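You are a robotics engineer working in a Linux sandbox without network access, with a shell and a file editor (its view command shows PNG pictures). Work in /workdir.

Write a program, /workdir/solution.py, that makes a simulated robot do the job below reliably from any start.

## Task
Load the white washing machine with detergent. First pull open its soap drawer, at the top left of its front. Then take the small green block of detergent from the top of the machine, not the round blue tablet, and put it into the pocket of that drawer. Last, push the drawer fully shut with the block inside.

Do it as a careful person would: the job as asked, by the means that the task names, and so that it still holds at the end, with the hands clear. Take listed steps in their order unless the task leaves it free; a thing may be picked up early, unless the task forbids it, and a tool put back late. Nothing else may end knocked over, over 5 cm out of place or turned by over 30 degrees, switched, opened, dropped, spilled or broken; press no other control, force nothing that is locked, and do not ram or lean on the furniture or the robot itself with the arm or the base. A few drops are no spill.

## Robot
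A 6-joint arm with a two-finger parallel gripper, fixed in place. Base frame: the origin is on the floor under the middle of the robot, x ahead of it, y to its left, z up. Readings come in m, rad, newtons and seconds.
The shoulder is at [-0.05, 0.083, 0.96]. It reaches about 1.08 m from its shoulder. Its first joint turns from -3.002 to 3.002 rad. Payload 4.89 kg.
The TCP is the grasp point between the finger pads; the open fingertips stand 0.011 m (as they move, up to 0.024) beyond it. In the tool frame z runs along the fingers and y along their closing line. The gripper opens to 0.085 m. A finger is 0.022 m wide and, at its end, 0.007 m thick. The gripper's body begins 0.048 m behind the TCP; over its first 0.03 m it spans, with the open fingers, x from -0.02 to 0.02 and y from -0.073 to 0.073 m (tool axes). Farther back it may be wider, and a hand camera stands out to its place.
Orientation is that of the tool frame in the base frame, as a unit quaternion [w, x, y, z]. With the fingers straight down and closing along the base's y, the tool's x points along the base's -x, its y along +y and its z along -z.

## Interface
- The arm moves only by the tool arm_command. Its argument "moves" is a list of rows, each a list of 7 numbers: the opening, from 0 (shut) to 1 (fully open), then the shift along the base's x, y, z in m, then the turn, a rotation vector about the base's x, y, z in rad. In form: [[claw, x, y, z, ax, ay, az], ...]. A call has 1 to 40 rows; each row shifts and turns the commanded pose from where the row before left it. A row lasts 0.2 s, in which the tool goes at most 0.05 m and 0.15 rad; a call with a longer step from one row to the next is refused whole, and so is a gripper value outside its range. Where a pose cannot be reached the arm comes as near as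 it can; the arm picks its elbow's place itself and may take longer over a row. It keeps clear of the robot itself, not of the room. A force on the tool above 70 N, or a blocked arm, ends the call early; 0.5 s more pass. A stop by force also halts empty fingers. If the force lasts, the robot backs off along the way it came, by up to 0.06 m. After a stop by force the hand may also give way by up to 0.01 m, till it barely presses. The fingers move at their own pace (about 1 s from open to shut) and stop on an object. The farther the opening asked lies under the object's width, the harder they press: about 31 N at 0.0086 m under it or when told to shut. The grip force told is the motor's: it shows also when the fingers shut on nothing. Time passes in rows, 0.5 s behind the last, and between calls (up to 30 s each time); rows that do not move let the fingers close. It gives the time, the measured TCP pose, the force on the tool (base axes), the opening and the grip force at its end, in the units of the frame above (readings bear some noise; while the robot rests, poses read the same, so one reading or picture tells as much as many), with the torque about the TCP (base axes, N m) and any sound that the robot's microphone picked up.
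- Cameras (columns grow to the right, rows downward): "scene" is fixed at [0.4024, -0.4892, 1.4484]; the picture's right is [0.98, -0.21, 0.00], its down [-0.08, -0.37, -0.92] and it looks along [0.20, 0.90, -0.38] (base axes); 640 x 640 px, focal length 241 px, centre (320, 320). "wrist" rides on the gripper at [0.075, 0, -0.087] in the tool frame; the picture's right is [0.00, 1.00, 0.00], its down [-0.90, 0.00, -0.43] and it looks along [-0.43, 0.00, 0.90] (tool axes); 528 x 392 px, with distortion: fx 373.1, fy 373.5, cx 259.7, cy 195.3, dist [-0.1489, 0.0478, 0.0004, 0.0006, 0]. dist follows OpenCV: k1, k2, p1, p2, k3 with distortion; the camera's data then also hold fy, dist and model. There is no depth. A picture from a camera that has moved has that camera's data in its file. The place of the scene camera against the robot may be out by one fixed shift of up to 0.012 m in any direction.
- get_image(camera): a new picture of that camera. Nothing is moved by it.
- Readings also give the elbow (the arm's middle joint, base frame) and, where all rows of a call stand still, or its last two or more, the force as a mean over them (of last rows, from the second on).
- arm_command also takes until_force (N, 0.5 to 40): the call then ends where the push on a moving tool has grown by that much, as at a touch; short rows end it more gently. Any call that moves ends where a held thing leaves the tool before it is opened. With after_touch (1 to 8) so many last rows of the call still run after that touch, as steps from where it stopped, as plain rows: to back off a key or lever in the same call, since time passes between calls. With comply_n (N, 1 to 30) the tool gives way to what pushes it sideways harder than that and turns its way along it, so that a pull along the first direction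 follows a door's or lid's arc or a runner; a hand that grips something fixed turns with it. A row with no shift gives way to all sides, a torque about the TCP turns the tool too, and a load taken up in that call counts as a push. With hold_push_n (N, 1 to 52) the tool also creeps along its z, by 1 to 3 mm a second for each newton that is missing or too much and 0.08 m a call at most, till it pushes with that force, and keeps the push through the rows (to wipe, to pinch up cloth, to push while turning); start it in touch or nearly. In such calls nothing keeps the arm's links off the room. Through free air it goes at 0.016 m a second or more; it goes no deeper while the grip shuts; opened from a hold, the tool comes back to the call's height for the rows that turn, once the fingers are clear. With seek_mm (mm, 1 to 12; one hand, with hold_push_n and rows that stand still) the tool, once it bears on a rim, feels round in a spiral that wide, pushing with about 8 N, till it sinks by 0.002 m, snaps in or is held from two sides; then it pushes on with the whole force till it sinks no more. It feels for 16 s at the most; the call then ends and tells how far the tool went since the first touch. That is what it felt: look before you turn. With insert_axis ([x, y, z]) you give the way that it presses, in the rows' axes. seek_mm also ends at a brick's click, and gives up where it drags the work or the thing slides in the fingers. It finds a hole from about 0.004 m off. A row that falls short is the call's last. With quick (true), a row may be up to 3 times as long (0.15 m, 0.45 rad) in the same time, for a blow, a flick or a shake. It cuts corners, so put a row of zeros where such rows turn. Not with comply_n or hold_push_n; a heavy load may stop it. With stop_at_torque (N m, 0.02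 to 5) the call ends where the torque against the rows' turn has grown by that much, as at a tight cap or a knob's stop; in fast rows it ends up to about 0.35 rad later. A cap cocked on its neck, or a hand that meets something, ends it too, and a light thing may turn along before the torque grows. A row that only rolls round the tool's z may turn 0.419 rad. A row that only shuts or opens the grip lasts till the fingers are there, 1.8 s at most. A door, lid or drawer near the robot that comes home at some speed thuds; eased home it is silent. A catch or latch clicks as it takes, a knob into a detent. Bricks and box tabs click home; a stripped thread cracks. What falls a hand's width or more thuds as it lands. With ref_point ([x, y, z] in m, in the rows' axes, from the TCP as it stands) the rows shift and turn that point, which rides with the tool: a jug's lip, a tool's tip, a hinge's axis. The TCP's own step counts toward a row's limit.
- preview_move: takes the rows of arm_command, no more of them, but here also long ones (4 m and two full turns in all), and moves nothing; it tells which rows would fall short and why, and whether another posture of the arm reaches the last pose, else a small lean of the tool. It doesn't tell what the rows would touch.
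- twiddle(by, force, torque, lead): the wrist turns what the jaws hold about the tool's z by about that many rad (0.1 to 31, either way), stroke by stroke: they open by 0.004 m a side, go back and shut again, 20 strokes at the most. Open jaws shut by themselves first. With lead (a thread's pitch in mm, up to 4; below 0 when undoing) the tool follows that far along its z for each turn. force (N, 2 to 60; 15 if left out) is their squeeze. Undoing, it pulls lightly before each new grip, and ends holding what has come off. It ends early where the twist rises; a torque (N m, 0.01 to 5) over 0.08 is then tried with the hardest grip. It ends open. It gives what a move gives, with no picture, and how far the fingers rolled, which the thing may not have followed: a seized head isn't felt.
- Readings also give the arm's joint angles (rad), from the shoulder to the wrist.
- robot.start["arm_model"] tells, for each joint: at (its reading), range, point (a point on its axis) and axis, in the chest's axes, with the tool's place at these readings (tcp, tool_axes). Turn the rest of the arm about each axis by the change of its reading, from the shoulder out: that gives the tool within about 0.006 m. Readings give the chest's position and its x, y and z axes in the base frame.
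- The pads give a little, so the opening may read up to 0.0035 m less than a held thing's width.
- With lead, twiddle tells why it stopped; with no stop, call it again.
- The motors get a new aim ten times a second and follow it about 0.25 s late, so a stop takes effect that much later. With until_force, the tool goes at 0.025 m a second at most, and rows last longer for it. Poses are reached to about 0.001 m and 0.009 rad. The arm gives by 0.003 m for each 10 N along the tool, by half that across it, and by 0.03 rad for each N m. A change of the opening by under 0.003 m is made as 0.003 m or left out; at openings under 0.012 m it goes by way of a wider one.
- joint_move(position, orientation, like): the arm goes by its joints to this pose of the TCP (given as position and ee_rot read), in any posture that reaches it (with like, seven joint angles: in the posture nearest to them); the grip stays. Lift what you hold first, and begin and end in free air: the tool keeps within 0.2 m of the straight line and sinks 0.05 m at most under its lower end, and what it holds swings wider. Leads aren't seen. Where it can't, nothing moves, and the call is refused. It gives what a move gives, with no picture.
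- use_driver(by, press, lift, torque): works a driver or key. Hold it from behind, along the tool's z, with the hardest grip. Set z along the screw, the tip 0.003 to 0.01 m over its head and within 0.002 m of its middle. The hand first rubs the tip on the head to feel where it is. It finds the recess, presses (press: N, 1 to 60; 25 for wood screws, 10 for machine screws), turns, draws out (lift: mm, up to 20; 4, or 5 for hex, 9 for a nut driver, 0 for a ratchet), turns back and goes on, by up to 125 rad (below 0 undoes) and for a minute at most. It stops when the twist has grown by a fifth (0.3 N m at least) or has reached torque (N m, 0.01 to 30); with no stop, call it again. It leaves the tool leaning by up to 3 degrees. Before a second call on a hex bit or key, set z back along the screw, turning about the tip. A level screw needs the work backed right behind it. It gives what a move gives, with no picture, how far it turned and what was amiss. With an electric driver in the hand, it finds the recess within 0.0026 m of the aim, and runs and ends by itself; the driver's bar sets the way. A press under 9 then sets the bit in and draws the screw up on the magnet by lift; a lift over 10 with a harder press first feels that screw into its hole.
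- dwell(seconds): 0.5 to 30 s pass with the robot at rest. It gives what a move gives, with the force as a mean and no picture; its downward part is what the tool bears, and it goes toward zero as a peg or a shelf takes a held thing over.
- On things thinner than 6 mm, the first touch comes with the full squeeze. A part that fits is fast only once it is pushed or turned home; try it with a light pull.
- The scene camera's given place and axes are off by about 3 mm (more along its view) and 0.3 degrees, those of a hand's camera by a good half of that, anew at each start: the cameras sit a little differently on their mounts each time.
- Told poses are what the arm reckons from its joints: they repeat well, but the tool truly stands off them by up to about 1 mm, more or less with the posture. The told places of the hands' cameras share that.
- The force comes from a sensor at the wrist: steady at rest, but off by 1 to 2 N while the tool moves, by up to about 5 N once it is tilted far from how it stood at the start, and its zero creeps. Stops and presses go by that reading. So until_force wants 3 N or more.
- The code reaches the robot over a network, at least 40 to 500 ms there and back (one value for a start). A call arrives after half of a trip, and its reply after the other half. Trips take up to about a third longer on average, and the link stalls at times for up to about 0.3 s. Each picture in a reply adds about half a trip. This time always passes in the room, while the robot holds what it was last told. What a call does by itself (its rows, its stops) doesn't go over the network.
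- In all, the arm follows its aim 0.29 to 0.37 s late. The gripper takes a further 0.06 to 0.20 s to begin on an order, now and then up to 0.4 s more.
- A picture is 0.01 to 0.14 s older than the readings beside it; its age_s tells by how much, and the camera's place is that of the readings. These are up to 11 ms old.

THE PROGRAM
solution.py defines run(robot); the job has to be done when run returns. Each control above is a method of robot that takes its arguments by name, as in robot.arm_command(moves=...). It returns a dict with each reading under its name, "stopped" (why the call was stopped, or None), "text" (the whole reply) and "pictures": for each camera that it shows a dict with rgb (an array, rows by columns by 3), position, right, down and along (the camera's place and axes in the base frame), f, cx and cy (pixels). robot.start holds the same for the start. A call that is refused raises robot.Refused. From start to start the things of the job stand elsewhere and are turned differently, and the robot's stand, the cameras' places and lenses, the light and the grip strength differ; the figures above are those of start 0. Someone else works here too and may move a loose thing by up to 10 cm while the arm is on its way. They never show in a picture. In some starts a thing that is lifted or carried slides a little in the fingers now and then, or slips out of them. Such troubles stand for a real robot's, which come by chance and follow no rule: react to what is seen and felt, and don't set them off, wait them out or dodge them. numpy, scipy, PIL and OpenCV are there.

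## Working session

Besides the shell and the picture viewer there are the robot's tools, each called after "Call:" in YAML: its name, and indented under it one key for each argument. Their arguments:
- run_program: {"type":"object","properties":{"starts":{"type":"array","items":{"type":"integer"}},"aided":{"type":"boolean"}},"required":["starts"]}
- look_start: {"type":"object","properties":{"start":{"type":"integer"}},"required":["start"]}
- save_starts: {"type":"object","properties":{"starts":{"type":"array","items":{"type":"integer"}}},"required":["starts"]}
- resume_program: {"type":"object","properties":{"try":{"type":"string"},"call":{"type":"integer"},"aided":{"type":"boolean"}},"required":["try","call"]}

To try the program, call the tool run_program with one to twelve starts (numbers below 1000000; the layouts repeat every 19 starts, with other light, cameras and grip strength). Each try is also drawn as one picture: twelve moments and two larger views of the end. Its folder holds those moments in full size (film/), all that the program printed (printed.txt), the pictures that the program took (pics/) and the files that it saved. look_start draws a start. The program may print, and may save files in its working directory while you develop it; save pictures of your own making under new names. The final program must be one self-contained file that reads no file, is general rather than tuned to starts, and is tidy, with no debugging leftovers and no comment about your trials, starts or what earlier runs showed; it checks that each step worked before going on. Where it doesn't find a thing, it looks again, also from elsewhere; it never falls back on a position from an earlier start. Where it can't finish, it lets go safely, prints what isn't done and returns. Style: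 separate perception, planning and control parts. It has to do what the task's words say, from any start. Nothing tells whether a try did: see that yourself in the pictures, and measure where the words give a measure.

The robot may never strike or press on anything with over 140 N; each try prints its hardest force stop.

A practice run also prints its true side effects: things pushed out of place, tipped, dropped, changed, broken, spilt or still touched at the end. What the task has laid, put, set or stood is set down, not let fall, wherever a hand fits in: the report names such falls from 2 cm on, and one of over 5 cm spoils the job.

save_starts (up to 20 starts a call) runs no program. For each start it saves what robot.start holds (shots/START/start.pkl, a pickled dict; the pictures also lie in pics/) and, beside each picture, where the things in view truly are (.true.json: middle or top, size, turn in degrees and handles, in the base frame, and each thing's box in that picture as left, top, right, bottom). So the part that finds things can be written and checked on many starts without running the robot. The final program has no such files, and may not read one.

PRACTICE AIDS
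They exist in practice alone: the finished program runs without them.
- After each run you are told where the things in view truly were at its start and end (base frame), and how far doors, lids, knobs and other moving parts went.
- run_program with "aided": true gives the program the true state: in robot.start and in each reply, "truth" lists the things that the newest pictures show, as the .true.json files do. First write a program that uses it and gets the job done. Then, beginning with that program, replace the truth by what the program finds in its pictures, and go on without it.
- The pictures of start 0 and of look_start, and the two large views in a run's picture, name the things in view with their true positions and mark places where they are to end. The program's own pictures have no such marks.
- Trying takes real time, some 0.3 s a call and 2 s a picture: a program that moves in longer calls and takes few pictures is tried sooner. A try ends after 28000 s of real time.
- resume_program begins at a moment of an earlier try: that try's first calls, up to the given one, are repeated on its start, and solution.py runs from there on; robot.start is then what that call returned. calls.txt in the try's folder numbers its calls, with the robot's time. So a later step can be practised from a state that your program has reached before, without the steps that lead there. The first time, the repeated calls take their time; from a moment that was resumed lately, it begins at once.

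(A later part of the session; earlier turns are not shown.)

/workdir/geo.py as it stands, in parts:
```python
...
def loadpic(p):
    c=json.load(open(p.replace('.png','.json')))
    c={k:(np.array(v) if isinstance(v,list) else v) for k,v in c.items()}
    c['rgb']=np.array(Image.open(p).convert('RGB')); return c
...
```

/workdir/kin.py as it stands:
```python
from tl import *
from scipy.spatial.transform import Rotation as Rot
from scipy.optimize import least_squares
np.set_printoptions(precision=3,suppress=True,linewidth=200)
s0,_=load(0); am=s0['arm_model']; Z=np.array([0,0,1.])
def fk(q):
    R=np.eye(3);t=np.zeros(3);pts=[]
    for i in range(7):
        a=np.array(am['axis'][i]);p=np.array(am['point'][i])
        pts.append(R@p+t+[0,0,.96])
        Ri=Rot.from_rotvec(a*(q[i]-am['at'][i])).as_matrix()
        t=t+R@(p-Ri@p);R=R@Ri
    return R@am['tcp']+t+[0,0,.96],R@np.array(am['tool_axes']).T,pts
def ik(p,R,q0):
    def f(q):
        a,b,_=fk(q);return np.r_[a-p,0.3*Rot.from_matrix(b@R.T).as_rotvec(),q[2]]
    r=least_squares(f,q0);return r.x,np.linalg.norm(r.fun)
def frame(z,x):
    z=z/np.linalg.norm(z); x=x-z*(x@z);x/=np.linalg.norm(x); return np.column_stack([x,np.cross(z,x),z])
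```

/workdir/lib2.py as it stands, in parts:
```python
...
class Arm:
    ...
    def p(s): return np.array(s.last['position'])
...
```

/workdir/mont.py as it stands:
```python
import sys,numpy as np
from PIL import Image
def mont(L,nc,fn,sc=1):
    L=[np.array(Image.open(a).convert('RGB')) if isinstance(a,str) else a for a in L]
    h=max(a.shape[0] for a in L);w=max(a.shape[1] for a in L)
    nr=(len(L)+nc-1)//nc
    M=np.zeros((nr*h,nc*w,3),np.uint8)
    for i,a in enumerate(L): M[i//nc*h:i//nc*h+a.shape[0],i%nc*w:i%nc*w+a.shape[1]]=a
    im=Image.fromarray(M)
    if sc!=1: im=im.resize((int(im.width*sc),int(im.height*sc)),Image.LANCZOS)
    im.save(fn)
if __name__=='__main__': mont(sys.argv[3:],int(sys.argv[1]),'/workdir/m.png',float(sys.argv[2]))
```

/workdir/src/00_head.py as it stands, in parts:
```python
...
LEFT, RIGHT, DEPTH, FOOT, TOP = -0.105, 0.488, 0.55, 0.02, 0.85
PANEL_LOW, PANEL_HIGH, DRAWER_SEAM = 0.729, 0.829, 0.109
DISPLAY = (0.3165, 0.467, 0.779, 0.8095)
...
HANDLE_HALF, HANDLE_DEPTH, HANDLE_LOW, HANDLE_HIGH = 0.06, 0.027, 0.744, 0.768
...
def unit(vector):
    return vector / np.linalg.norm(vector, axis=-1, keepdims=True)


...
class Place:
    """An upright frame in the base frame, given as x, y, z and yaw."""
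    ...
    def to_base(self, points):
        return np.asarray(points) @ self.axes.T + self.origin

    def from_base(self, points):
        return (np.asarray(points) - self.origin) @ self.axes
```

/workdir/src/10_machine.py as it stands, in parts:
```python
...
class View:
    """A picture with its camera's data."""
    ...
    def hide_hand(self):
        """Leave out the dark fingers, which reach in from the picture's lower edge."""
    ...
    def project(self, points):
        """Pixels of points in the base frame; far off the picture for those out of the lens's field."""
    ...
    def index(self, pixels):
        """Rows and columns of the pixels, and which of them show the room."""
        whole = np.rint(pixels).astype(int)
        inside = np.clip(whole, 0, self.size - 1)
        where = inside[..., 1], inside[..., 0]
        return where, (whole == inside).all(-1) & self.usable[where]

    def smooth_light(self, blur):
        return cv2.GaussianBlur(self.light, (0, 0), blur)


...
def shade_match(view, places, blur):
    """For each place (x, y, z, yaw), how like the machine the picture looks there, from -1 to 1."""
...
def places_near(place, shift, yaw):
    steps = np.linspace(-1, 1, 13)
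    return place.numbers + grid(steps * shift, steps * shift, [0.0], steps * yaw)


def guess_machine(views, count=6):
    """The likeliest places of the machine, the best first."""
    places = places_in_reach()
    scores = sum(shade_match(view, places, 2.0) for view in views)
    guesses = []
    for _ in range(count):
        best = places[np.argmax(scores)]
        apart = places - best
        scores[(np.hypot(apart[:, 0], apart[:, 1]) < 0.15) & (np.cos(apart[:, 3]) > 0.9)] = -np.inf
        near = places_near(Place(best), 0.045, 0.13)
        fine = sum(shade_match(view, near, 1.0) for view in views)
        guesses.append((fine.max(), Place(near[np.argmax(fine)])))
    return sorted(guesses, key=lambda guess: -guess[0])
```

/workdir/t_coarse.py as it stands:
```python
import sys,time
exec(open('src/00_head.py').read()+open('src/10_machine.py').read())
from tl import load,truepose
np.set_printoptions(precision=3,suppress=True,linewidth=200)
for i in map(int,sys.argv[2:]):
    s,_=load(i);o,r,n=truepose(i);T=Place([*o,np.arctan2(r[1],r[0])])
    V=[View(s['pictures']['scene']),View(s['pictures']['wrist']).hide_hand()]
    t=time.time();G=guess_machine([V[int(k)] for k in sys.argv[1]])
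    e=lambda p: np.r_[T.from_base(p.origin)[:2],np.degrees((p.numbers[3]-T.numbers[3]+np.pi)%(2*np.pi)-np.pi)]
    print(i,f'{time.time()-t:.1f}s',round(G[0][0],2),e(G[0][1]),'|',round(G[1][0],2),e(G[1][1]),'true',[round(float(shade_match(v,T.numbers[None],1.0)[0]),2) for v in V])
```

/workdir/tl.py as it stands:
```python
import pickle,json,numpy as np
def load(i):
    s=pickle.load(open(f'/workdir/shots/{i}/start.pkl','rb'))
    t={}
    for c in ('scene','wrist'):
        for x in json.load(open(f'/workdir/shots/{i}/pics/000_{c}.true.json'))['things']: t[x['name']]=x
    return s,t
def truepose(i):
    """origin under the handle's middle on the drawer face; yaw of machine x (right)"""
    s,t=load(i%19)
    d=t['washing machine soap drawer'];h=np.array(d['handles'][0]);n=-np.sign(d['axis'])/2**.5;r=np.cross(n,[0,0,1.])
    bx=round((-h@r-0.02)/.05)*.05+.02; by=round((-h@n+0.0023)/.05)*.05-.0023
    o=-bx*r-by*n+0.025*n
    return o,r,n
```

```bash
cd /workdir; cat > src/11_edges.py <<'E'

@dataclass
class Edges:
    """Points on the machine's edges: the edge's direction, the way to its light side, and whether it is a seam."""
    points: np.ndarray
    along: np.ndarray
    light_side: np.ndarray
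    seam: np.ndarray
    on_handle: np.ndarray


def edge_model():
    left, right, low, high = DISPLAY
    half, lip = HANDLE_HALF, -HANDLE_DEPTH
    lines = [((left, 0, low), (right, 0, low), -Z, "step"),
             ((left, 0, high), (right, 0, high), Z, "step"),
             ((left, 0, low), (left, 0, high), -X, "step"),
             ((right, 0, low), (right, 0, high), X, "step"),
             ((LEFT, 0, 0.55), (LEFT, 0, PANEL_LOW), X, "step"),
             ((RIGHT, 0, 0.55), (RIGHT, 0, PANEL_HIGH), -X, "step"),
             ((LEFT, 0, TOP), (LEFT, 0.15, TOP), X, "step"),
             ((LEFT, 0, PANEL_HIGH), (RIGHT, 0, PANEL_HIGH), Z, "seam"),
             ((half + 0.015, 0, PANEL_LOW), (RIGHT, 0, PANEL_LOW), Z, "seam"),
             ((DRAWER_SEAM, 0, PANEL_LOW), (DRAWER_SEAM, 0, PANEL_HIGH), X, "seam"),
             ((-half, lip, HANDLE_LOW), (half, lip, HANDLE_LOW), Z, "handle"),
             ((-half, 0, HANDLE_HIGH), (half, 0, HANDLE_HIGH), -Y, "handle"),
             ((-half, lip, HANDLE_HIGH), (-half, 0, HANDLE_HIGH), X, "handle"),
             ((half, lip, HANDLE_HIGH), (half, 0, HANDLE_HIGH), -X, "handle")]
    rows = []
    for start, end, side, kind in lines:
        run = np.subtract(end, start)
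        count = int(np.clip(np.linalg.norm(run) / 0.007, 5, 40))
        for share in np.linspace(0.1, 0.9, count):
            rows.append((start + share * run, unit(run), side, kind == "seam", kind == "handle"))
    return Edges(*(np.array(column) for column in zip(*rows)))


def find_edges(view, place, edges, reach):
    """Search across each edge: gives pixels found, the edge's normals, and which were in view and found."""
    pixels, ahead, aside = (view.project(place.to_base(edges.points + 1e-3 * way))
                            for way in (0, edges.along, edges.light_side))
    normals = unit((ahead - pixels)[:, ::-1] * [1, -1] + 1e-9)
    normals *= np.sign((normals * (aside - pixels)).sum(1, keepdims=True))
    offsets = np.arange(-reach, reach + 0.01, 0.25)
    light = view.smooth_light(0.7)

    def profile(shift):
        spots = pixels[:, None] + (offsets + shift)[:, None] * normals[:, None]
        return map_coordinates(light, [spots[..., 1], spots[..., 0]], order=1, mode="nearest")

    strength = np.where(edges.seam[:, None], (profile(3) + profile(-3)) / 2 - profile(0), profile(1) - profile(-1))
    best = np.argmax(strength * (1 - 0.5 * (offsets / reach) ** 2), 1)
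    seen = view.index(pixels + 4 * normals)[1] & view.index(pixels - 4 * normals)[1]
    found = seen & (strength[np.arange(len(best)), best] > 0.03) & (np.abs(offsets[best]) < reach)
    return pixels + offsets[best, None] * normals, normals, seen, found


def fit_machine(views, place, fit_height):
    """Fit the machine's edges to the views: gives its place and the share of edge points that agree."""
    edges = edge_model()
    free = np.array([1, 1, fit_height, 1.0])
    for reach in (14, 8, 4, 3):
        matches = [find_edges(view, place, edges, reach) for view in views]

        def misses(change):
            world = Place(place.numbers + change * free).to_base(edges.points)
            return np.concatenate([((view.project(world) - pixels) * normals).sum(1)[found]
                                   for view, (pixels, normals, _, found) in zip(views, matches)] + [change * 20])

        result = least_squares(misses, np.zeros(4), loss="cauchy", f_scale=reach / 4, x_scale=0.01)
        place = Place(place.numbers + result.x * free)
    in_view = sum(seen.sum() for _, _, seen, _ in matches)
    return place, np.sum(np.abs(result.fun[:-4]) < 2) / max(in_view, 0.6 * len(views) * len(edges.points))


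def find_machine(view, guess):
    """The machine's place from one close view and a rough guess, and how well it agrees."""
    for shift, yaw, blur in ((0.09, 0.2, 4.0), (0.024, 0.06, 2.0)):
        near = places_near(guess, shift, yaw)
        guess = Place(near[np.argmax(shade_match(view, near, blur))])
    return fit_machine([view], guess, fit_height=False)

E
cat > t_fine.py <<'E'
import sys,time,glob
exec(''.join(open(f).read() for f in ('src/00_head.py','src/10_machine.py','src/11_edges.py')))
from tl import load,truepose
from geo import loadpic
from mont import mont
np.set_printoptions(precision=1,suppress=True,linewidth=200)
rng=np.random.default_rng(0);E=edge_model();res=[[],[]];ims=[]
grp=np.r_[0,np.cumsum(np.linalg.norm(np.diff(E.points,axis=0),axis=1)>0.0125)|0]
grp=np.r_[0,np.cumsum((np.abs(np.diff(np.c_[E.along,E.light_side],axis=0)).sum(1)>0)|(np.linalg.norm(np.diff(E.points,axis=0),axis=1)>0.02))]
for i in (1,3,8,14,16,18):
    o,r,n=truepose(i);T=Place([*o,np.arctan2(r[1],r[0])])
    F=sorted(glob.glob(f'runs/005_start{i}/pics/*wrist.png'));V=[View(loadpic(f)).hide_hand() for f in F[1:3]]
    e=lambda p: np.r_[T.from_base(p.origin)*1000,np.degrees((p.numbers[3]-T.numbers[3]+np.pi)%(2*np.pi)-np.pi)]
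    for k in range(3):
        t=time.time();p,q=find_machine(V[0],Place(T.numbers+rng.uniform(-1,1,4)*[.05,.05,0,.12]))
        p2,q2=fit_machine(V,p,True)
        print(i,e(p),round(q,2),e(p2),round(q2,2),f'{time.time()-t:.1f}s')
    for j,v in enumerate(V):
        px,nr,seen,found=find_edges(v,T,E,6);d=((px-v.project(T.to_base(E.points)))*nr).sum(1)
        res[j].append([np.median(d[found&(grp==g)]) if (found&(grp==g)).sum()>2 else np.nan for g in range(grp.max()+1)])
        px,nr,seen,found=find_edges(v,p2,E,3)
        im=cv2.resize(v.rgb.astype(np.uint8),None,fx=1.5,fy=1.5);im[cv2.resize((~v.usable).astype(np.uint8),None,fx=1.5,fy=1.5)>0,2]=120
        for a,f in zip(v.project(p2.to_base(E.points))[seen],found[seen]): cv2.circle(im,tuple(np.rint(a*1.5+.25).astype(int)),1,(0,200,0) if f else (255,0,0),-1)
        ims.append(im)
for R in res: print(np.array(R))
mont(ims[2:4]+ims[-2:],2,'m.png')
E
python3 t_fine.py; python3 t_coarse.py 0 $(seq 0 37) | awk '{print $1,$3,$4,$5,$6,$7,$8,$9,$10}' | sort -k2 -n | head -6
```

```text
1 [ 3.4 -0.5  0.   0.2] 1.0 [ 2.2 -0.1 -0.4  0.1] 1.0 0.1s
1 [ 3.4 -0.5  0.   0.2] 1.0 [ 2.2 -0.2 -0.4  0.1] 1.0 0.1s
1 [ 3.4 -0.5  0.   0.2] 1.0 [ 2.2 -0.2 -0.4  0.1] 1.0 0.1s
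3 [-0.3  0.7  0.  -0. ] 0.99 [-1.8  1.1 -0.9 -0.1] 0.98 0.1s
3 [-0.2  0.6  0.  -0. ] 0.99 [-1.8  1.1 -0.9 -0.1] 0.98 0.1s
3 [-0.2  0.6  0.  -0. ] 0.99 [-1.8  1.1 -0.9 -0.1] 0.98 0.1s
8 [ 2.7 -4.3  0.   0.1] 0.98 [ 1.5 -4.2 -0.7  0.1] 0.98 0.1s
8 [ 2.7 -4.3  0.   0.1] 0.98 [ 1.5 -4.2 -0.7  0.1] 0.98 0.1s
8 [ 2.7 -4.3  0.   0.1] 0.98 [ 1.5 -4.2 -0.7  0.1] 0.98 0.1s
14 [ 3.2  2.   0.  -0.1] 1.0 [ 1.5  2.8 -1.3 -0.2] 1.0 0.1s
14 [ 3.2  2.   0.  -0.1] 1.0 [ 1.5  2.9 -1.4 -0.2] 1.0 0.1s
14 [ 3.2  2.1  0.  -0.1] 1.0 [ 1.5  2.8 -1.3 -0.2] 1.0 0.1s
16 [-0.7 -1.4  0.   0. ] 0.99 [-2.4 -0.6 -1.4 -0.1] 0.99 0.1s
16 [-0.8 -1.4  0.   0. ] 0.99 [-2.4 -0.6 -1.4 -0.1] 0.99 0.1s
16 [-0.7 -1.5  0.   0. ] 0.99 [-2.4 -0.6 -1.4 -0.1] 0.99 0.1s
18 [1.4 0.9 0.  0.4] 0.93 [ 0.1  0.6 -0.   0.3] 0.96 0.1s
18 [1.4 0.9 0.  0.4] 0.93 [ 0.1  0.6 -0.   0.3] 0.96 0.1s
18 [1.4 0.9 0.  0.4] 0.93 [ 0.1  0.5 -0.   0.3] 0.96 0.1s
[[-1.  -0.7 -2.   0.   1.2 -0.5  1.2  1.2 -0.2  2.4 -0.2  1.5  2.5 -2.5]
 [-0.5 -0.5  0.5 -1.2  0.3  1.  -0.5  1.5 -0.2  0.4  0.5  0.8  0.5 -0.3]
 [ 1.5 -3.  -3.   1.7 -0.7 -2.   0.9 -1.  -2.5  1.5 -2.2  3.7  2.2 -2.4]
 [-0.7  0.  -1.3  0.   2.5  0.2  1.5  2.   0.2  2.9  1.3  0.   2.8 -3. ]
 [ 1.  -1.5  0.3 -0.7 -0.7  1.  -0.5  0.1 -1.3 -0.1 -0.8  2.3  0.6  0. ]
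 [-2.   0.8 -0.3 -1.5  0.7  1.5 -0.6  2.1  1.   1.   0.5  1.5  1.5 -1.2]]
[[ nan  nan  nan  nan  1.   nan  nan  0.5 -1.   1.   0.   2.   3.7 -2.5]
 [ nan  nan  nan  nan -2.   nan  nan  0.5 -1.  -3.1  0.5  1.3 -0.7  1.8]
 [ nan  nan  nan  nan -1.2  nan  nan -2.4 -4.2  2.  -3.5  4.8  3.4 -2.3]
 [ nan  nan  nan  nan  1.2  nan  nan  1.  -0.5 -0.3  1.5  0.5  3.  -1.7]
 [ nan  nan  nan  nan -2.5  nan -0.8 -0.8 -2.2 -3.  -1.   2.8  0.   2. ]
 [ nan  nan  nan  nan -0.5  nan -1.2  1.   0.2 -1.7  0.3  1.5  1.  -0.2]]
13 0.77 [ 0.014 -0.034 3.776] | 0.69 [
20 0.85 [-0.016 0.014 0. ] | 0.72 [
34 0.85 [-0.039 0.016 1.241] | 0.75 [ -0.729
37 0.86 [ 0. -0.022 4.966] | 0.75 [-0.005
15 0.87 [-0.002 0.011 0.052] | 0.7 [ -0.034
25 0.87 [ 0.001 0. -1.241] | 0.68 [
```

View /workdir/m.png

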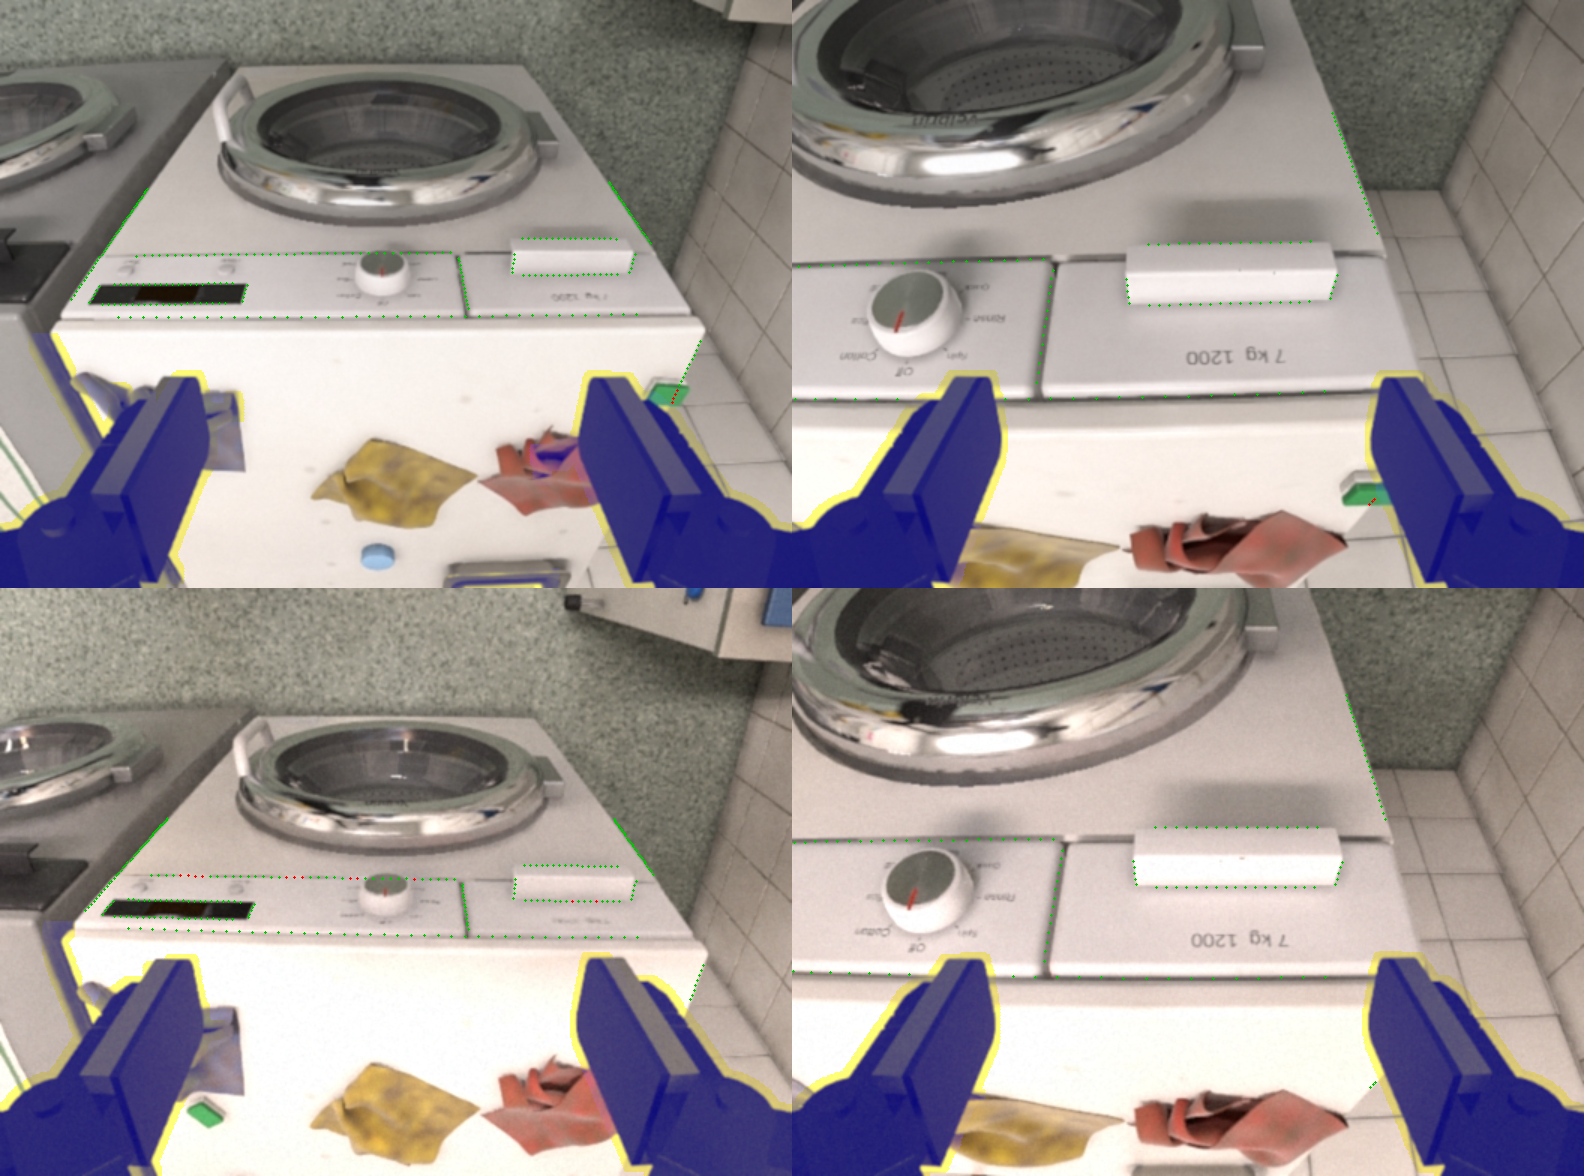

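```bash
cd /workdir; cat > src/00_head.py <<'E'
"""Load a washing machine: open its soap drawer, put the green block in the pocket, shut the drawer.

The parts are: geometry, perception, planning, control and the job's steps.

The machine's frame has its origin on the floor under the middle of the shut drawer's face; x runs to
the right along the front, y into the machine and z up. Lengths are in m and angles in rad.
"""
from typing import NamedTuple

import cv2
import numpy as np
from scipy.ndimage import distance_transform_edt, map_coordinates
from scipy.optimize import least_squares, minimize
from scipy.spatial.transform import Rotation

X, Y, Z = np.eye(3)

# The shape of the washing machine, in its own frame, and of the block (green above, white below).
LEFT, RIGHT, DEPTH, TOP = -0.105, 0.488, 0.55, 0.85
PANEL_LOW, PANEL_HIGH, DRAWER_SEAM = 0.729, 0.829, 0.109
DISPLAY = (0.3165, 0.467, 0.779, 0.8095)
DOOR_X, DOOR_Z, DOOR_RADIUS, GLASS_RADIUS, GLASS_Y = 0.191, 0.445, 0.235, 0.18, -0.04
HANDLE_HALF, HANDLE_DEPTH, HANDLE_LOW, HANDLE_HIGH, HANDLE_WALL = 0.06, 0.027, 0.744, 0.768, 0.004
POCKET_LEFT, POCKET_RIGHT, POCKET_FRONT, POCKET_FLOOR = -0.085, 0.003, 0.022, 0.741
STROKE = 0.2
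BLOCK = np.array([0.036, 0.026, 0.015])

# The shape of the robot.
ARM_ROOT = np.array([0.06, 0.0, 0.96])
UPPER_ARM, FOREARM, WRIST_ASIDE, WRIST_LINK, HAND_LENGTH = 0.425, 0.392, 0.133, 0.1, 0.242
FULL_OPENING, FINGER_WIDTH, FINGER_THICKNESS = 0.085, 0.022, 0.007
CAMERA_AT, CAMERA_TILT = np.array([0.075, 0.0, -0.087]), 0.446
HAND_DOWN = np.diag([-1.0, 1.0, -1.0])


class Trouble(Exception):
    """A step could not be done."""


# ---------------------------------------------------------------- geometry

class Pose(NamedTuple):
    """A position and axes (columns) in the base frame."""
    position: np.ndarray
    axes: np.ndarray

    def shifted(self, shift):
        return Pose(self.position + shift, self.axes)


class Place:
    """An upright frame in the base frame, given as x, y, z and yaw."""

    def __init__(self, numbers):
        self.numbers = np.array(numbers, float)
        self.origin = self.numbers[:3]
        self.axes = turn(Z * self.numbers[3])
        self.inward = self.axes[:, 1]

    def to_base(self, points):
        return np.asarray(points) @ self.axes.T + self.origin

    def from_base(self, points):
        return (np.asarray(points) - self.origin) @ self.axes

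    def shifted(self, shift):
        return Place(self.numbers + np.append(shift, 0))


def unit(vector):
    return vector / np.linalg.norm(vector, axis=-1, keepdims=True)


def turn(rotation_vector):
    return Rotation.from_rotvec(rotation_vector).as_matrix()


def turn_between(start, end):
    """The rotation vector that takes the first axes to the second."""
    return Rotation.from_matrix(end @ start.T).as_rotvec()


def axes_from(z_axis, x_hint):
    """The axes with this z and an x as near to the hint as can be."""
    z_axis = unit(z_axis)
    x_axis = unit(x_hint - z_axis * (x_hint @ z_axis))
    return np.column_stack([x_axis, np.cross(z_axis, x_axis), z_axis])


def grid(*ranges):
    return np.stack(np.meshgrid(*ranges, indexing="ij"), -1).reshape(-1, len(ranges))

E
python3 - <<'E'
s=open('src/10_machine.py').read()
s=s.replace('''    def smooth_light(self, blur):
        return cv2.GaussianBlur(self.light, (0, 0), blur)
''','''    def on_level(self, pixel, height):
        """Where the pixel's ray meets this height."""
        lens = np.array([[self.focal[0], 0, self.centre[0]], [0, self.focal[1], self.centre[1]], [0, 0, 1]])
        flat = cv2.undistortPoints(np.array([[pixel]], float), lens, self.dist)[0, 0]
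        ray = self.axes @ np.append(flat, 1)
        return self.eye + ray * (height - self.eye[2]) / min(ray[2], -1e-6)

    def smooth_light(self, blur):
        return cv2.GaussianBlur(self.light, (0, 0), blur)

    def balanced(self):
        """The colours as shares of the picture's white."""
        rgb = cv2.GaussianBlur(self.rgb, (0, 0), 1.0)
        lowest = rgb.min(2)
        return rgb / (np.median(rgb[lowest >= np.percentile(lowest, 75)], 0) + 1)
''')
s=s.replace('''def guess_machine(views, count=6):
    """The likeliest places of the machine, the best first."""''','''def guess_machine(views, count=4):
    """The likeliest places of the machine, the best first; none where no view shows anything like it."""''')
s=s.replace('''        fine = sum(shade_match(view, near, 1.0) for view in views)
        guesses.append((fine.max(), Place(near[np.argmax(fine)])))
    return sorted(guesses, key=lambda guess: -guess[0])
''','''        matches = np.array([shade_match(view, near, 1.0) for view in views])
        pick = np.argmax(matches.sum(0))
        if matches[:, pick].max() > 0.65:
            guesses.append((matches[:, pick].sum(), Place(near[pick])))
    return [place for _, place in sorted(guesses, key=lambda guess: -guess[0])]
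''')
open('src/10_machine.py','w').write(s)
E
cat > src/11_edges.py <<'E'

class Edges(NamedTuple):
    """Points on edges, each with the edge's direction, the way to its light side, and whether it is a dark seam."""
    points: np.ndarray
    along: np.ndarray
    light_side: np.ndarray
    seam: np.ndarray


BODY_LINES = [((DISPLAY[0], 0, DISPLAY[2]), (DISPLAY[1], 0, DISPLAY[2]), -Z, False),
              ((DISPLAY[0], 0, DISPLAY[3]), (DISPLAY[1], 0, DISPLAY[3]), Z, False),
              ((DISPLAY[0], 0, DISPLAY[2]), (DISPLAY[0], 0, DISPLAY[3]), -X, False),
              ((DISPLAY[1], 0, DISPLAY[2]), (DISPLAY[1], 0, DISPLAY[3]), X, False),
              ((LEFT, 0, 0.55), (LEFT, 0, PANEL_LOW), X, False),
              ((RIGHT, 0, 0.55), (RIGHT, 0, PANEL_HIGH), -X, False),
              ((LEFT, 0, TOP), (LEFT, 0.15, TOP), X, False),
              ((LEFT, 0, PANEL_HIGH), (RIGHT, 0, PANEL_HIGH), Z, True),
              ((HANDLE_HALF + 0.015, 0, PANEL_LOW), (RIGHT, 0, PANEL_LOW), Z, True),
              ((DRAWER_SEAM, 0, PANEL_LOW), (DRAWER_SEAM, 0, PANEL_HIGH), X, True)]
HANDLE_LINES = [((-HANDLE_HALF, -HANDLE_DEPTH, HANDLE_LOW), (HANDLE_HALF, -HANDLE_DEPTH, HANDLE_LOW), Z, False),
                ((-HANDLE_HALF, 0, HANDLE_HIGH), (HANDLE_HALF, 0, HANDLE_HIGH), -Y, False),
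                ((-HANDLE_HALF, -HANDLE_DEPTH, HANDLE_HIGH), (-HANDLE_HALF, 0, HANDLE_HIGH), X, False),
                ((HANDLE_HALF, -HANDLE_DEPTH, HANDLE_HIGH), (HANDLE_HALF, 0, HANDLE_HIGH), -X, False)]


def edges_of(lines):
    rows = []
    for start, end, light_side, seam in lines:
        run = np.subtract(end, start)
        for share in np.linspace(0.1, 0.9, int(np.clip(np.linalg.norm(run) / 0.007, 8, 40))):
            rows.append((start + share * run, unit(run), light_side, seam))
    return Edges(*(np.array(column) for column in zip(*rows)))


def find_edges(view, place, edges, reach):
    """Search across each edge point: gives the pixels found, the normals, the contrasts and which are in view."""
    pixels, ahead, aside = (view.project(place.to_base(edges.points + 1e-3 * way))
                            for way in (0, edges.along, edges.light_side))
    normals = unit((ahead - pixels)[:, ::-1] * [1, -1] + 1e-9)
    normals *= np.sign((normals * (aside - pixels)).sum(1, keepdims=True))
    offsets = np.arange(-reach, reach + 0.01, 0.25)
    light = view.smooth_light(0.7)

    def profile(shift):
        spots = pixels[:, None] + (offsets + shift)[:, None] * normals[:, None]
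        return map_coordinates(light, [spots[..., 1], spots[..., 0]], order=1, mode="nearest")

    contrast = np.where(edges.seam[:, None], (profile(3) + profile(-3)) / 2 - profile(0), profile(1) - profile(-1))
    best = np.argmax(contrast * (1 - 0.5 * (offsets / reach) ** 2), 1)
    seen = view.index(pixels + 4 * normals)[1] & view.index(pixels - 4 * normals)[1]
    return pixels + offsets[best, None] * normals, normals, contrast[np.arange(len(best)), best] * seen, seen


def fit_machine(views, place):
    """Fit the machine's edges to the views: gives its place and the share of edge points that agree."""
    edges = edges_of(BODY_LINES + HANDLE_LINES)
    for reach in (14, 8, 4, 3):
        matches = [find_edges(view, place, edges, reach) for view in views]

        def misses(change):
            world = Place(place.numbers + np.insert(change, 2, 0)).to_base(edges.points)
            return np.concatenate([((view.project(world) - pixels) * normals).sum(1)[contrast > 0.03]
                                   for view, (pixels, normals, contrast, _) in zip(views, matches)] + [change * 20])

        result = least_squares(misses, np.zeros(3), loss="cauchy", f_scale=reach / 4, x_scale=0.01)
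        place = Place(place.numbers + np.insert(result.x, 2, 0))
    in_view = max(sum(seen.sum() for *_, seen in matches), 0.6 * len(views) * len(edges.points))
    return place, np.sum(np.abs(result.fun[:-3]) < 1.5) / in_view


def find_machine(view, guess):
    """The machine's place from one near view and a rough guess, and how well it agrees."""
    for shift, yaw, blur in ((0.09, 0.2, 4.0), (0.024, 0.06, 2.0)):
        near = places_near(guess, shift, yaw)
        guess = Place(near[np.argmax(shade_match(view, near, blur))])
    return fit_machine([view], guess)


def drawer_travel(view, machine):
    """How far the drawer stands out, by its handle's outline; None if that is not seen."""
    edges = edges_of(HANDLE_LINES)
    travels = np.arange(-0.012, STROKE + 0.015, 0.001)
    contrasts = np.array([find_edges(view, machine.shifted(-travel * machine.inward), edges, 2)[2]
                          for travel in travels])
    scores = np.tanh(contrasts / 0.06).mean(1)
    return travels[scores > scores.max() - 0.03].mean() if scores.max() > 0.5 else None

E
cat > src/12_block.py <<'E'

# ---------------------------------------------------------------- perception: the block and what lies around it

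class Block(NamedTuple):
    """The block as it lies: its middle, upright axes along its edges, and its size along these."""
    centre: np.ndarray
    axes: np.ndarray
    size: np.ndarray


def greenness(view):
    colours = view.balanced()
    return (colours[..., 1] - colours[..., [0, 2]].max(2)) / (colours[..., 1] + 0.15)


def green_patches(view, height):
    """Green patches that may be the block, the largest first: where each lies at this height, and its mask."""
    mask = cv2.morphologyEx((greenness(view) > 0.17).astype(np.uint8), cv2.MORPH_OPEN, np.ones((2, 2)))
    count, labels, stats, middles = cv2.connectedComponentsWithStats(mask)
    patches = []
    for label in sorted(range(1, count), key=lambda label: -stats[label, cv2.CC_STAT_AREA]):
        spot = view.on_level(middles[label], height)
        area = stats[label, cv2.CC_STAT_AREA] * (((spot - view.eye) @ view.axes[:, 2]) / view.focal[0]) ** 2
        if 0.06 < area / (BLOCK[0] * BLOCK[1]) < 2.5 and stats[label, cv2.CC_STAT_AREA] >= 25:
            patches.append((spot, labels == label))
    return patches


def draw_green(view, centre, axes, corner, shape):
    """Where a block in this pose shows green, in the window that begins at this corner."""
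    drawn = np.zeros(shape, np.uint8)
    halves = [(0.5, 255)] if (view.eye - centre) @ axes[:, 2] > 0 else [(0.5, 255), (-0.5, 0)]
    for side, value in halves:
        corners = grid([-0.5, 0.5], [-0.5, 0.5], [0, side]) * BLOCK @ axes.T + centre
        outline = cv2.convexHull(np.rint((view.project(corners) - corner) * 16).astype(np.int32))
        cv2.fillConvexPoly(drawn, outline, value, cv2.LINE_AA, 4)
    return drawn / 255


def fit_block(view, patch):
    """The block on the machine's top that best explains a green patch, whichever face it lies on."""
    rows, columns = np.nonzero(patch)
    corner = np.maximum([columns.min() - 40, rows.min() - 40], 0)
    window = patch[corner[1]:rows.max() + 40, corner[0]:columns.max() + 40].astype(float)
    middle = np.array([columns.mean(), rows.mean()])
    fits = []
    for lie, doubt in ((np.eye(3), 0), (turn(X * np.pi), 0.1), (turn(X * np.pi / 2), 0.1), (turn(Y * np.pi / 2), 0.1)):
        size = np.abs(lie @ BLOCK)
        level = TOP + size[2] / 2

        def draw(numbers):
            return draw_green(view, np.append(numbers[:2], level), turn(Z * numbers[2]) @ lie, corner, window.shape)

        def misfit(numbers):
            drawn = draw(numbers)
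            return 1 - np.minimum(drawn, window).sum() / np.maximum(drawn, window).sum()

        def centred(yaw):
            spot = view.on_level(middle, level)
            moments = cv2.moments(draw(np.append(spot[:2], yaw)))
            drawn_at = corner + np.array([moments["m10"], moments["m01"]]) / (moments["m00"] + 1e-9)
            return np.append((2 * spot - view.on_level(drawn_at, level))[:2], yaw)

        start = min(map(centred, np.radians(np.arange(0, 360, 10))), key=misfit)
        simplex = start + np.vstack([np.zeros(3), np.diag([0.002, 0.002, 0.1])])
        best = minimize(misfit, start, method="Nelder-Mead", options={"initial_simplex": simplex, "maxfev": 90})
        fits.append((best.fun + doubt, Block(np.append(best.x[:2], level), turn(Z * best.x[2]), size)))
    return min(fits, key=lambda fit: fit[0])[1]


def block_on_top(view, machine):
    """The green block on the machine's top, or None."""
    for spot, patch in green_patches(view, TOP + BLOCK[2] / 2):
        x, y, _ = machine.from_base(spot)
        if LEFT - 0.02 < x < RIGHT + 0.02 and -0.015 < y < DEPTH:
            return fit_block(view, patch)
    return None


def block_in_pocket(view, machine, travel):
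    """Whether the green block lies on the floor of the open drawer's wide pocket."""
    spots = [machine.from_base(spot) for spot, _ in green_patches(view, POCKET_FLOOR + BLOCK[2] / 2)]
    return any(POCKET_LEFT - 0.005 < x < POCKET_RIGHT + 0.005 and POCKET_FRONT - travel < y < 0.04
               for x, y, _ in spots)


class TopMap:
    """Where other things lie on the machine's top; what no view has shown counts as taken."""
    CELL = 0.004

    def __init__(self, machine):
        self.machine = machine
        xs, ys = np.arange(LEFT + 0.01, RIGHT - 0.008, self.CELL), np.arange(0.01, DEPTH, self.CELL)
        self.cells = grid(xs, ys, [TOP]).reshape(len(xs), len(ys), 3)
        self.taken = np.ones(self.cells.shape[:2], bool)
        self.distance = np.zeros(self.taken.shape)

    def add(self, view):
        colours = view.balanced()
        brightest = colours.max(2)
        bare = (brightest > 0.45) & (np.ptp(colours, axis=2) < 0.12 * brightest)
        bare |= cv2.dilate((greenness(view) > 0.17).astype(np.uint8), np.ones((9, 9))) > 0
        where, seen = view.index(view.project(self.machine.to_base(self.cells)))
        self.taken[seen] = ~bare[where][seen]
        solid = cv2.morphologyEx(self.taken.astype(np.uint8), cv2.MORPH_OPEN, np.ones((3, 3)))
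        self.distance = distance_transform_edt(solid == 0) * self.CELL

    def clearance(self, points):
        """From points in the machine's frame to the nearest other thing, measured level."""
        cells = (points[..., :2] - self.cells[0, 0, :2]) / self.CELL
        return map_coordinates(self.distance, np.moveaxis(cells, -1, 0), order=1, mode="nearest")

E
cat > src/20_plan.py <<'E'

# ---------------------------------------------------------------- planning

# Views as (eye, target) in the machine's frame.
FRONT_VIEW = ((0.17, -0.33, 1.22), (0.19, 0.03, 0.76))
HANDLE_VIEW = ((0.03, -0.265, 0.97), (0.03, 0.0, 0.77))
DRAWER_VIEWS = [((0.0, -0.36, 1.06), (0.0, -0.05, 0.77)), ((0.02, -0.3, 1.12), (0.0, -0.07, 0.77))]
POCKET_VIEWS = [((-0.04, -0.17, 1.06), (-0.04, -0.04, 0.75)), ((-0.04, -0.22, 1.04), (-0.04, 0.0, 0.75))]
TOP_VIEWS = [((0.19, -0.15, 1.27), (0.19, 0.25, TOP)), ((0.0, -0.12, 1.17), (0.02, 0.2, TOP)),
             ((0.38, -0.12, 1.17), (0.36, 0.2, TOP)), ((0.19, -0.03, 1.17), (0.19, 0.35, TOP))]

HANDLE_OPENING = 0.051
HOVER = 0.06
LOW_ZONE_Y, LOW_ZONE_HEIGHT = 0.08, 0.96


def fingertip_reach(opening):
    """How far the fingertips stand beyond the TCP; they swing forward as they shut."""
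    return np.sqrt(0.057 ** 2 - (opening / 2 - 0.005) ** 2) - 0.032


def reachable(pose):
    """Whether the arm takes this pose with room to spare at the elbow and in the wrist's joints."""
    x_axis, _, z_axis = pose.axes.T
    wrist = pose.position - HAND_LENGTH * z_axis - ARM_ROOT
    radius = np.hypot(*wrist[:2])
    if radius < 1.5 * WRIST_ASIDE:
        return False
    outward, aside, _ = turn(Z * (np.arctan2(wrist[1], wrist[0]) - np.arcsin(WRIST_ASIDE / radius))).T
    link = unit(np.cross(z_axis, aside))
    out, up = (wrist - WRIST_LINK * link) @ np.column_stack([outward, Z])
    if np.hypot(out, up) > UPPER_ARM + FOREARM - 0.02:
        return False
    elbow = np.arccos(max((out ** 2 + up ** 2 - UPPER_ARM ** 2 - FOREARM ** 2) / (2 * UPPER_ARM * FOREARM), -1))
    shoulder = np.arctan2(out, up) - np.arctan2(FOREARM * np.sin(elbow), UPPER_ARM + FOREARM * np.cos(elbow))
    bend = shoulder + elbow + np.arctan2(link[2], link @ outward)
    roll = np.arccos(np.clip(-link @ x_axis, -1, 1))
    return elbow < 2.75 and bend < 4.73 and roll < 2.9


def level_outward(position):
    return unit((position - ARM_ROOT) * [1, 1, 0])


def leaned_to_reach(pose):
    """The pose with the hand leaning outward no more than the arm needs to get there."""
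    hinge = np.cross(level_outward(pose.position), Z)
    for lean in np.arange(0, 0.8, 0.02):
        leaned = Pose(pose.position, turn(hinge * lean) @ pose.axes)
        if reachable(leaned):
            return leaned
    return pose


def camera_pose(place, eye, target):
    """The hand's pose whose camera looks at the target from the eye, or from the nearest spot in reach."""
    eye, target = place.to_base([eye, target])
    poses = []
    for nearer in sorted(np.arange(-0.2, 0.3, 0.01), key=abs):
        spot = eye - nearer * level_outward(eye)
        axes = axes_from(target - spot, -place.inward) @ turn(Y * CAMERA_TILT)
        poses.append(Pose(spot - axes @ CAMERA_AT, axes))
    return next(filter(reachable, poses), poses[0])


def search_pose(bearing):
    """A pose near the robot from which the hand's camera looks out over the room."""
    return camera_pose(Place([*ARM_ROOT[:2], 0, bearing - np.pi / 2]), (0, 0.38, 1.25), (0, 0.9, 0.6))


def handle_pose(machine, pitch, travel):
    """The hand, pitched down, pinching the handle between its top and the lower edge of its lip."""
    forward, closing = Y * np.cos(pitch) - Z * np.sin(pitch), Y * np.sin(pitch) + Z * np.cos(pitch)
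    upper = np.array([0, -0.003 - FINGER_THICKNESS * np.sin(pitch), HANDLE_HIGH])
    width = (upper - [0, HANDLE_WALL - HANDLE_DEPTH, HANDLE_LOW]) @ closing
    position = upper - closing * width / 2 - forward * fingertip_reach(width) - Y * travel
    return Pose(machine.to_base(position), machine.axes @ axes_from(forward, -X))


def face_beyond_tcp(pitch):
    """How far inward of the TCP the drawer's face lies when the open upper finger touches it."""
    return fingertip_reach(HANDLE_OPENING) * np.cos(pitch) + (HANDLE_OPENING / 2 + FINGER_THICKNESS) * np.sin(pitch)


def choose_pitch(machine):
    """The flattest hand, which holds the handle best, that the arm keeps over the drawer's whole stroke."""
    for pitch in np.radians([15, 18, 21, 25, 30, 35]):
        if all(reachable(handle_pose(machine, pitch, travel)) for travel in (-0.01, STROKE / 2, STROKE + 0.045)):
            return pitch
    raise Trouble("the drawer's handle is out of reach")


class Grasp(NamedTuple):
    pose: Pose
    hover: Pose
    width: float
    opening: float


def grasp_options(block):
    """Grasps across either pair of sides, upright or leaning about the closing line, each with its cost."""
    for quarter in range(4):
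        closing = block.axes @ turn(Z * quarter * np.pi / 2) @ Y
        width = block.size[1 - quarter % 2]
        for lean in np.radians(np.arange(-45, 46, 5)):
            forward = turn(closing * lean) @ -Z
            axes = np.column_stack([np.cross(closing, forward), closing, forward])
            tip_height = max(0.0015 + FINGER_WIDTH / 2 * abs(np.sin(lean)), block.size[2] - 0.018)
            tip = block.centre + forward * (block.size[2] / 2 - tip_height) / np.cos(lean)
            pose = Pose(tip - forward * fingertip_reach(width), axes)
            camera_height = (pose.position + axes @ CAMERA_AT)[2] - TOP
            if camera_height > 0.05:
                cost = 3 * abs(lean) + 25 * width + 40 * max(0.075 - camera_height, 0)
                for spare in (0.024, 0.016):
                    yield cost + 50 * (0.024 - spare), Grasp(pose, pose.shifted(-HOVER * forward), width, width + spare)


def plan_grasp(block, top, present_axes):
    """The grasp in reach that leans and turns least and keeps the fingers off other things."""
    rated = []
    for cost, grasp in grasp_options(block):
        if reachable(grasp.pose) and reachable(grasp.hover):
            outer = grasp.opening / 2 + FINGER_THICKNESS
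            fingers = grid([-FINGER_WIDTH / 2, FINGER_WIDTH / 2], [-outer, outer], [0, 0.02])
            room = top.clearance(top.machine.from_base(fingers @ grasp.pose.axes.T + grasp.pose.position))
            cost += 80 * np.maximum(0.015 - room, 0).sum() / 2
            rated.append((cost + 0.2 * np.linalg.norm(turn_between(present_axes, grasp.pose.axes)), grasp))
    if not rated:
        raise Trouble("the block is out of reach")
    return min(rated, key=lambda option: option[0])[1]


def plan_route(top, start, end):
    """Points 1 cm apart over the machine's top, bent once to keep off other things and the edges."""
    bends = grid(np.arange(LEFT, RIGHT, 0.015), np.arange(0.02, 0.4, 0.015), [0.0])[:, None]
    shares = np.linspace(0, 1, 40)[:, None]
    routes = np.concatenate([start + shares * (bends - start), bends + shares * (end - bends)], 1)
    to_edge = np.minimum(routes[..., 1], np.minimum(routes[..., 0] - LEFT, RIGHT - routes[..., 0]))
    toll = 1 + 300 * np.maximum(0.045 - top.clearance(routes), 0) + 150 * np.maximum(0.04 - to_edge, 0)
    lengths = np.linalg.norm(np.diff(routes, axis=1), axis=2)
    return bends[np.argmin((lengths * toll[:, 1:]).sum(1)), 0]


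def plan_carry(top, travel, held):
    """The hand's way from the grasp to above the pocket: low, and always over the top or the pocket."""
    machine = top.machine
    start = machine.from_base(held.position) * [1, 1, 0]
    gate = np.array([(POCKET_LEFT + POCKET_RIGHT) / 2, 0.04, 0])
    end = np.array([gate[0], (POCKET_FRONT - travel) / 2, 0])
    corners = np.array([start, plan_route(top, start, gate), gate, end])
    marks = np.append(0, np.cumsum(np.linalg.norm(np.diff(corners, axis=0), axis=1)))
    along = np.linspace(0, marks[-1], int(marks[-1] / 0.01) + 1)
    points = np.column_stack([np.interp(along, marks, corners[:, axis]) for axis in range(3)])
    needed = np.where((top.clearance(points) < 0.028) & (points[:, 1] > 0), 0.06, 0.022)
    lifts = (needed - 1.5 * np.maximum(np.abs(along[:, None] - along) - 0.01, 0)).max(1)
    points[:, 2] = max(held.position[2], TOP + 0.026) + lifts

    def roll(axes):
        return turn_between(HAND_DOWN, turn(-Z * bearing) @ axes)

    outward = level_outward(held.position)
    bearing = np.arctan2(outward[1], outward[0])
    ends = [Pose(machine.to_base(points[-1]), machine.axes @ axes_from(-Z, side * X)) for side in (-1, 1)]
    ends = [pose for pose in ends if reachable(pose)]
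    if not ends:
        raise Trouble("the pocket is out of reach")
    first = roll(held.axes)
    last = min((roll(pose.axes) for pose in ends), key=lambda option: np.linalg.norm(option - first))
    turned = np.clip(along / max(marks[2], marks[-1] / 2), 0, 1)
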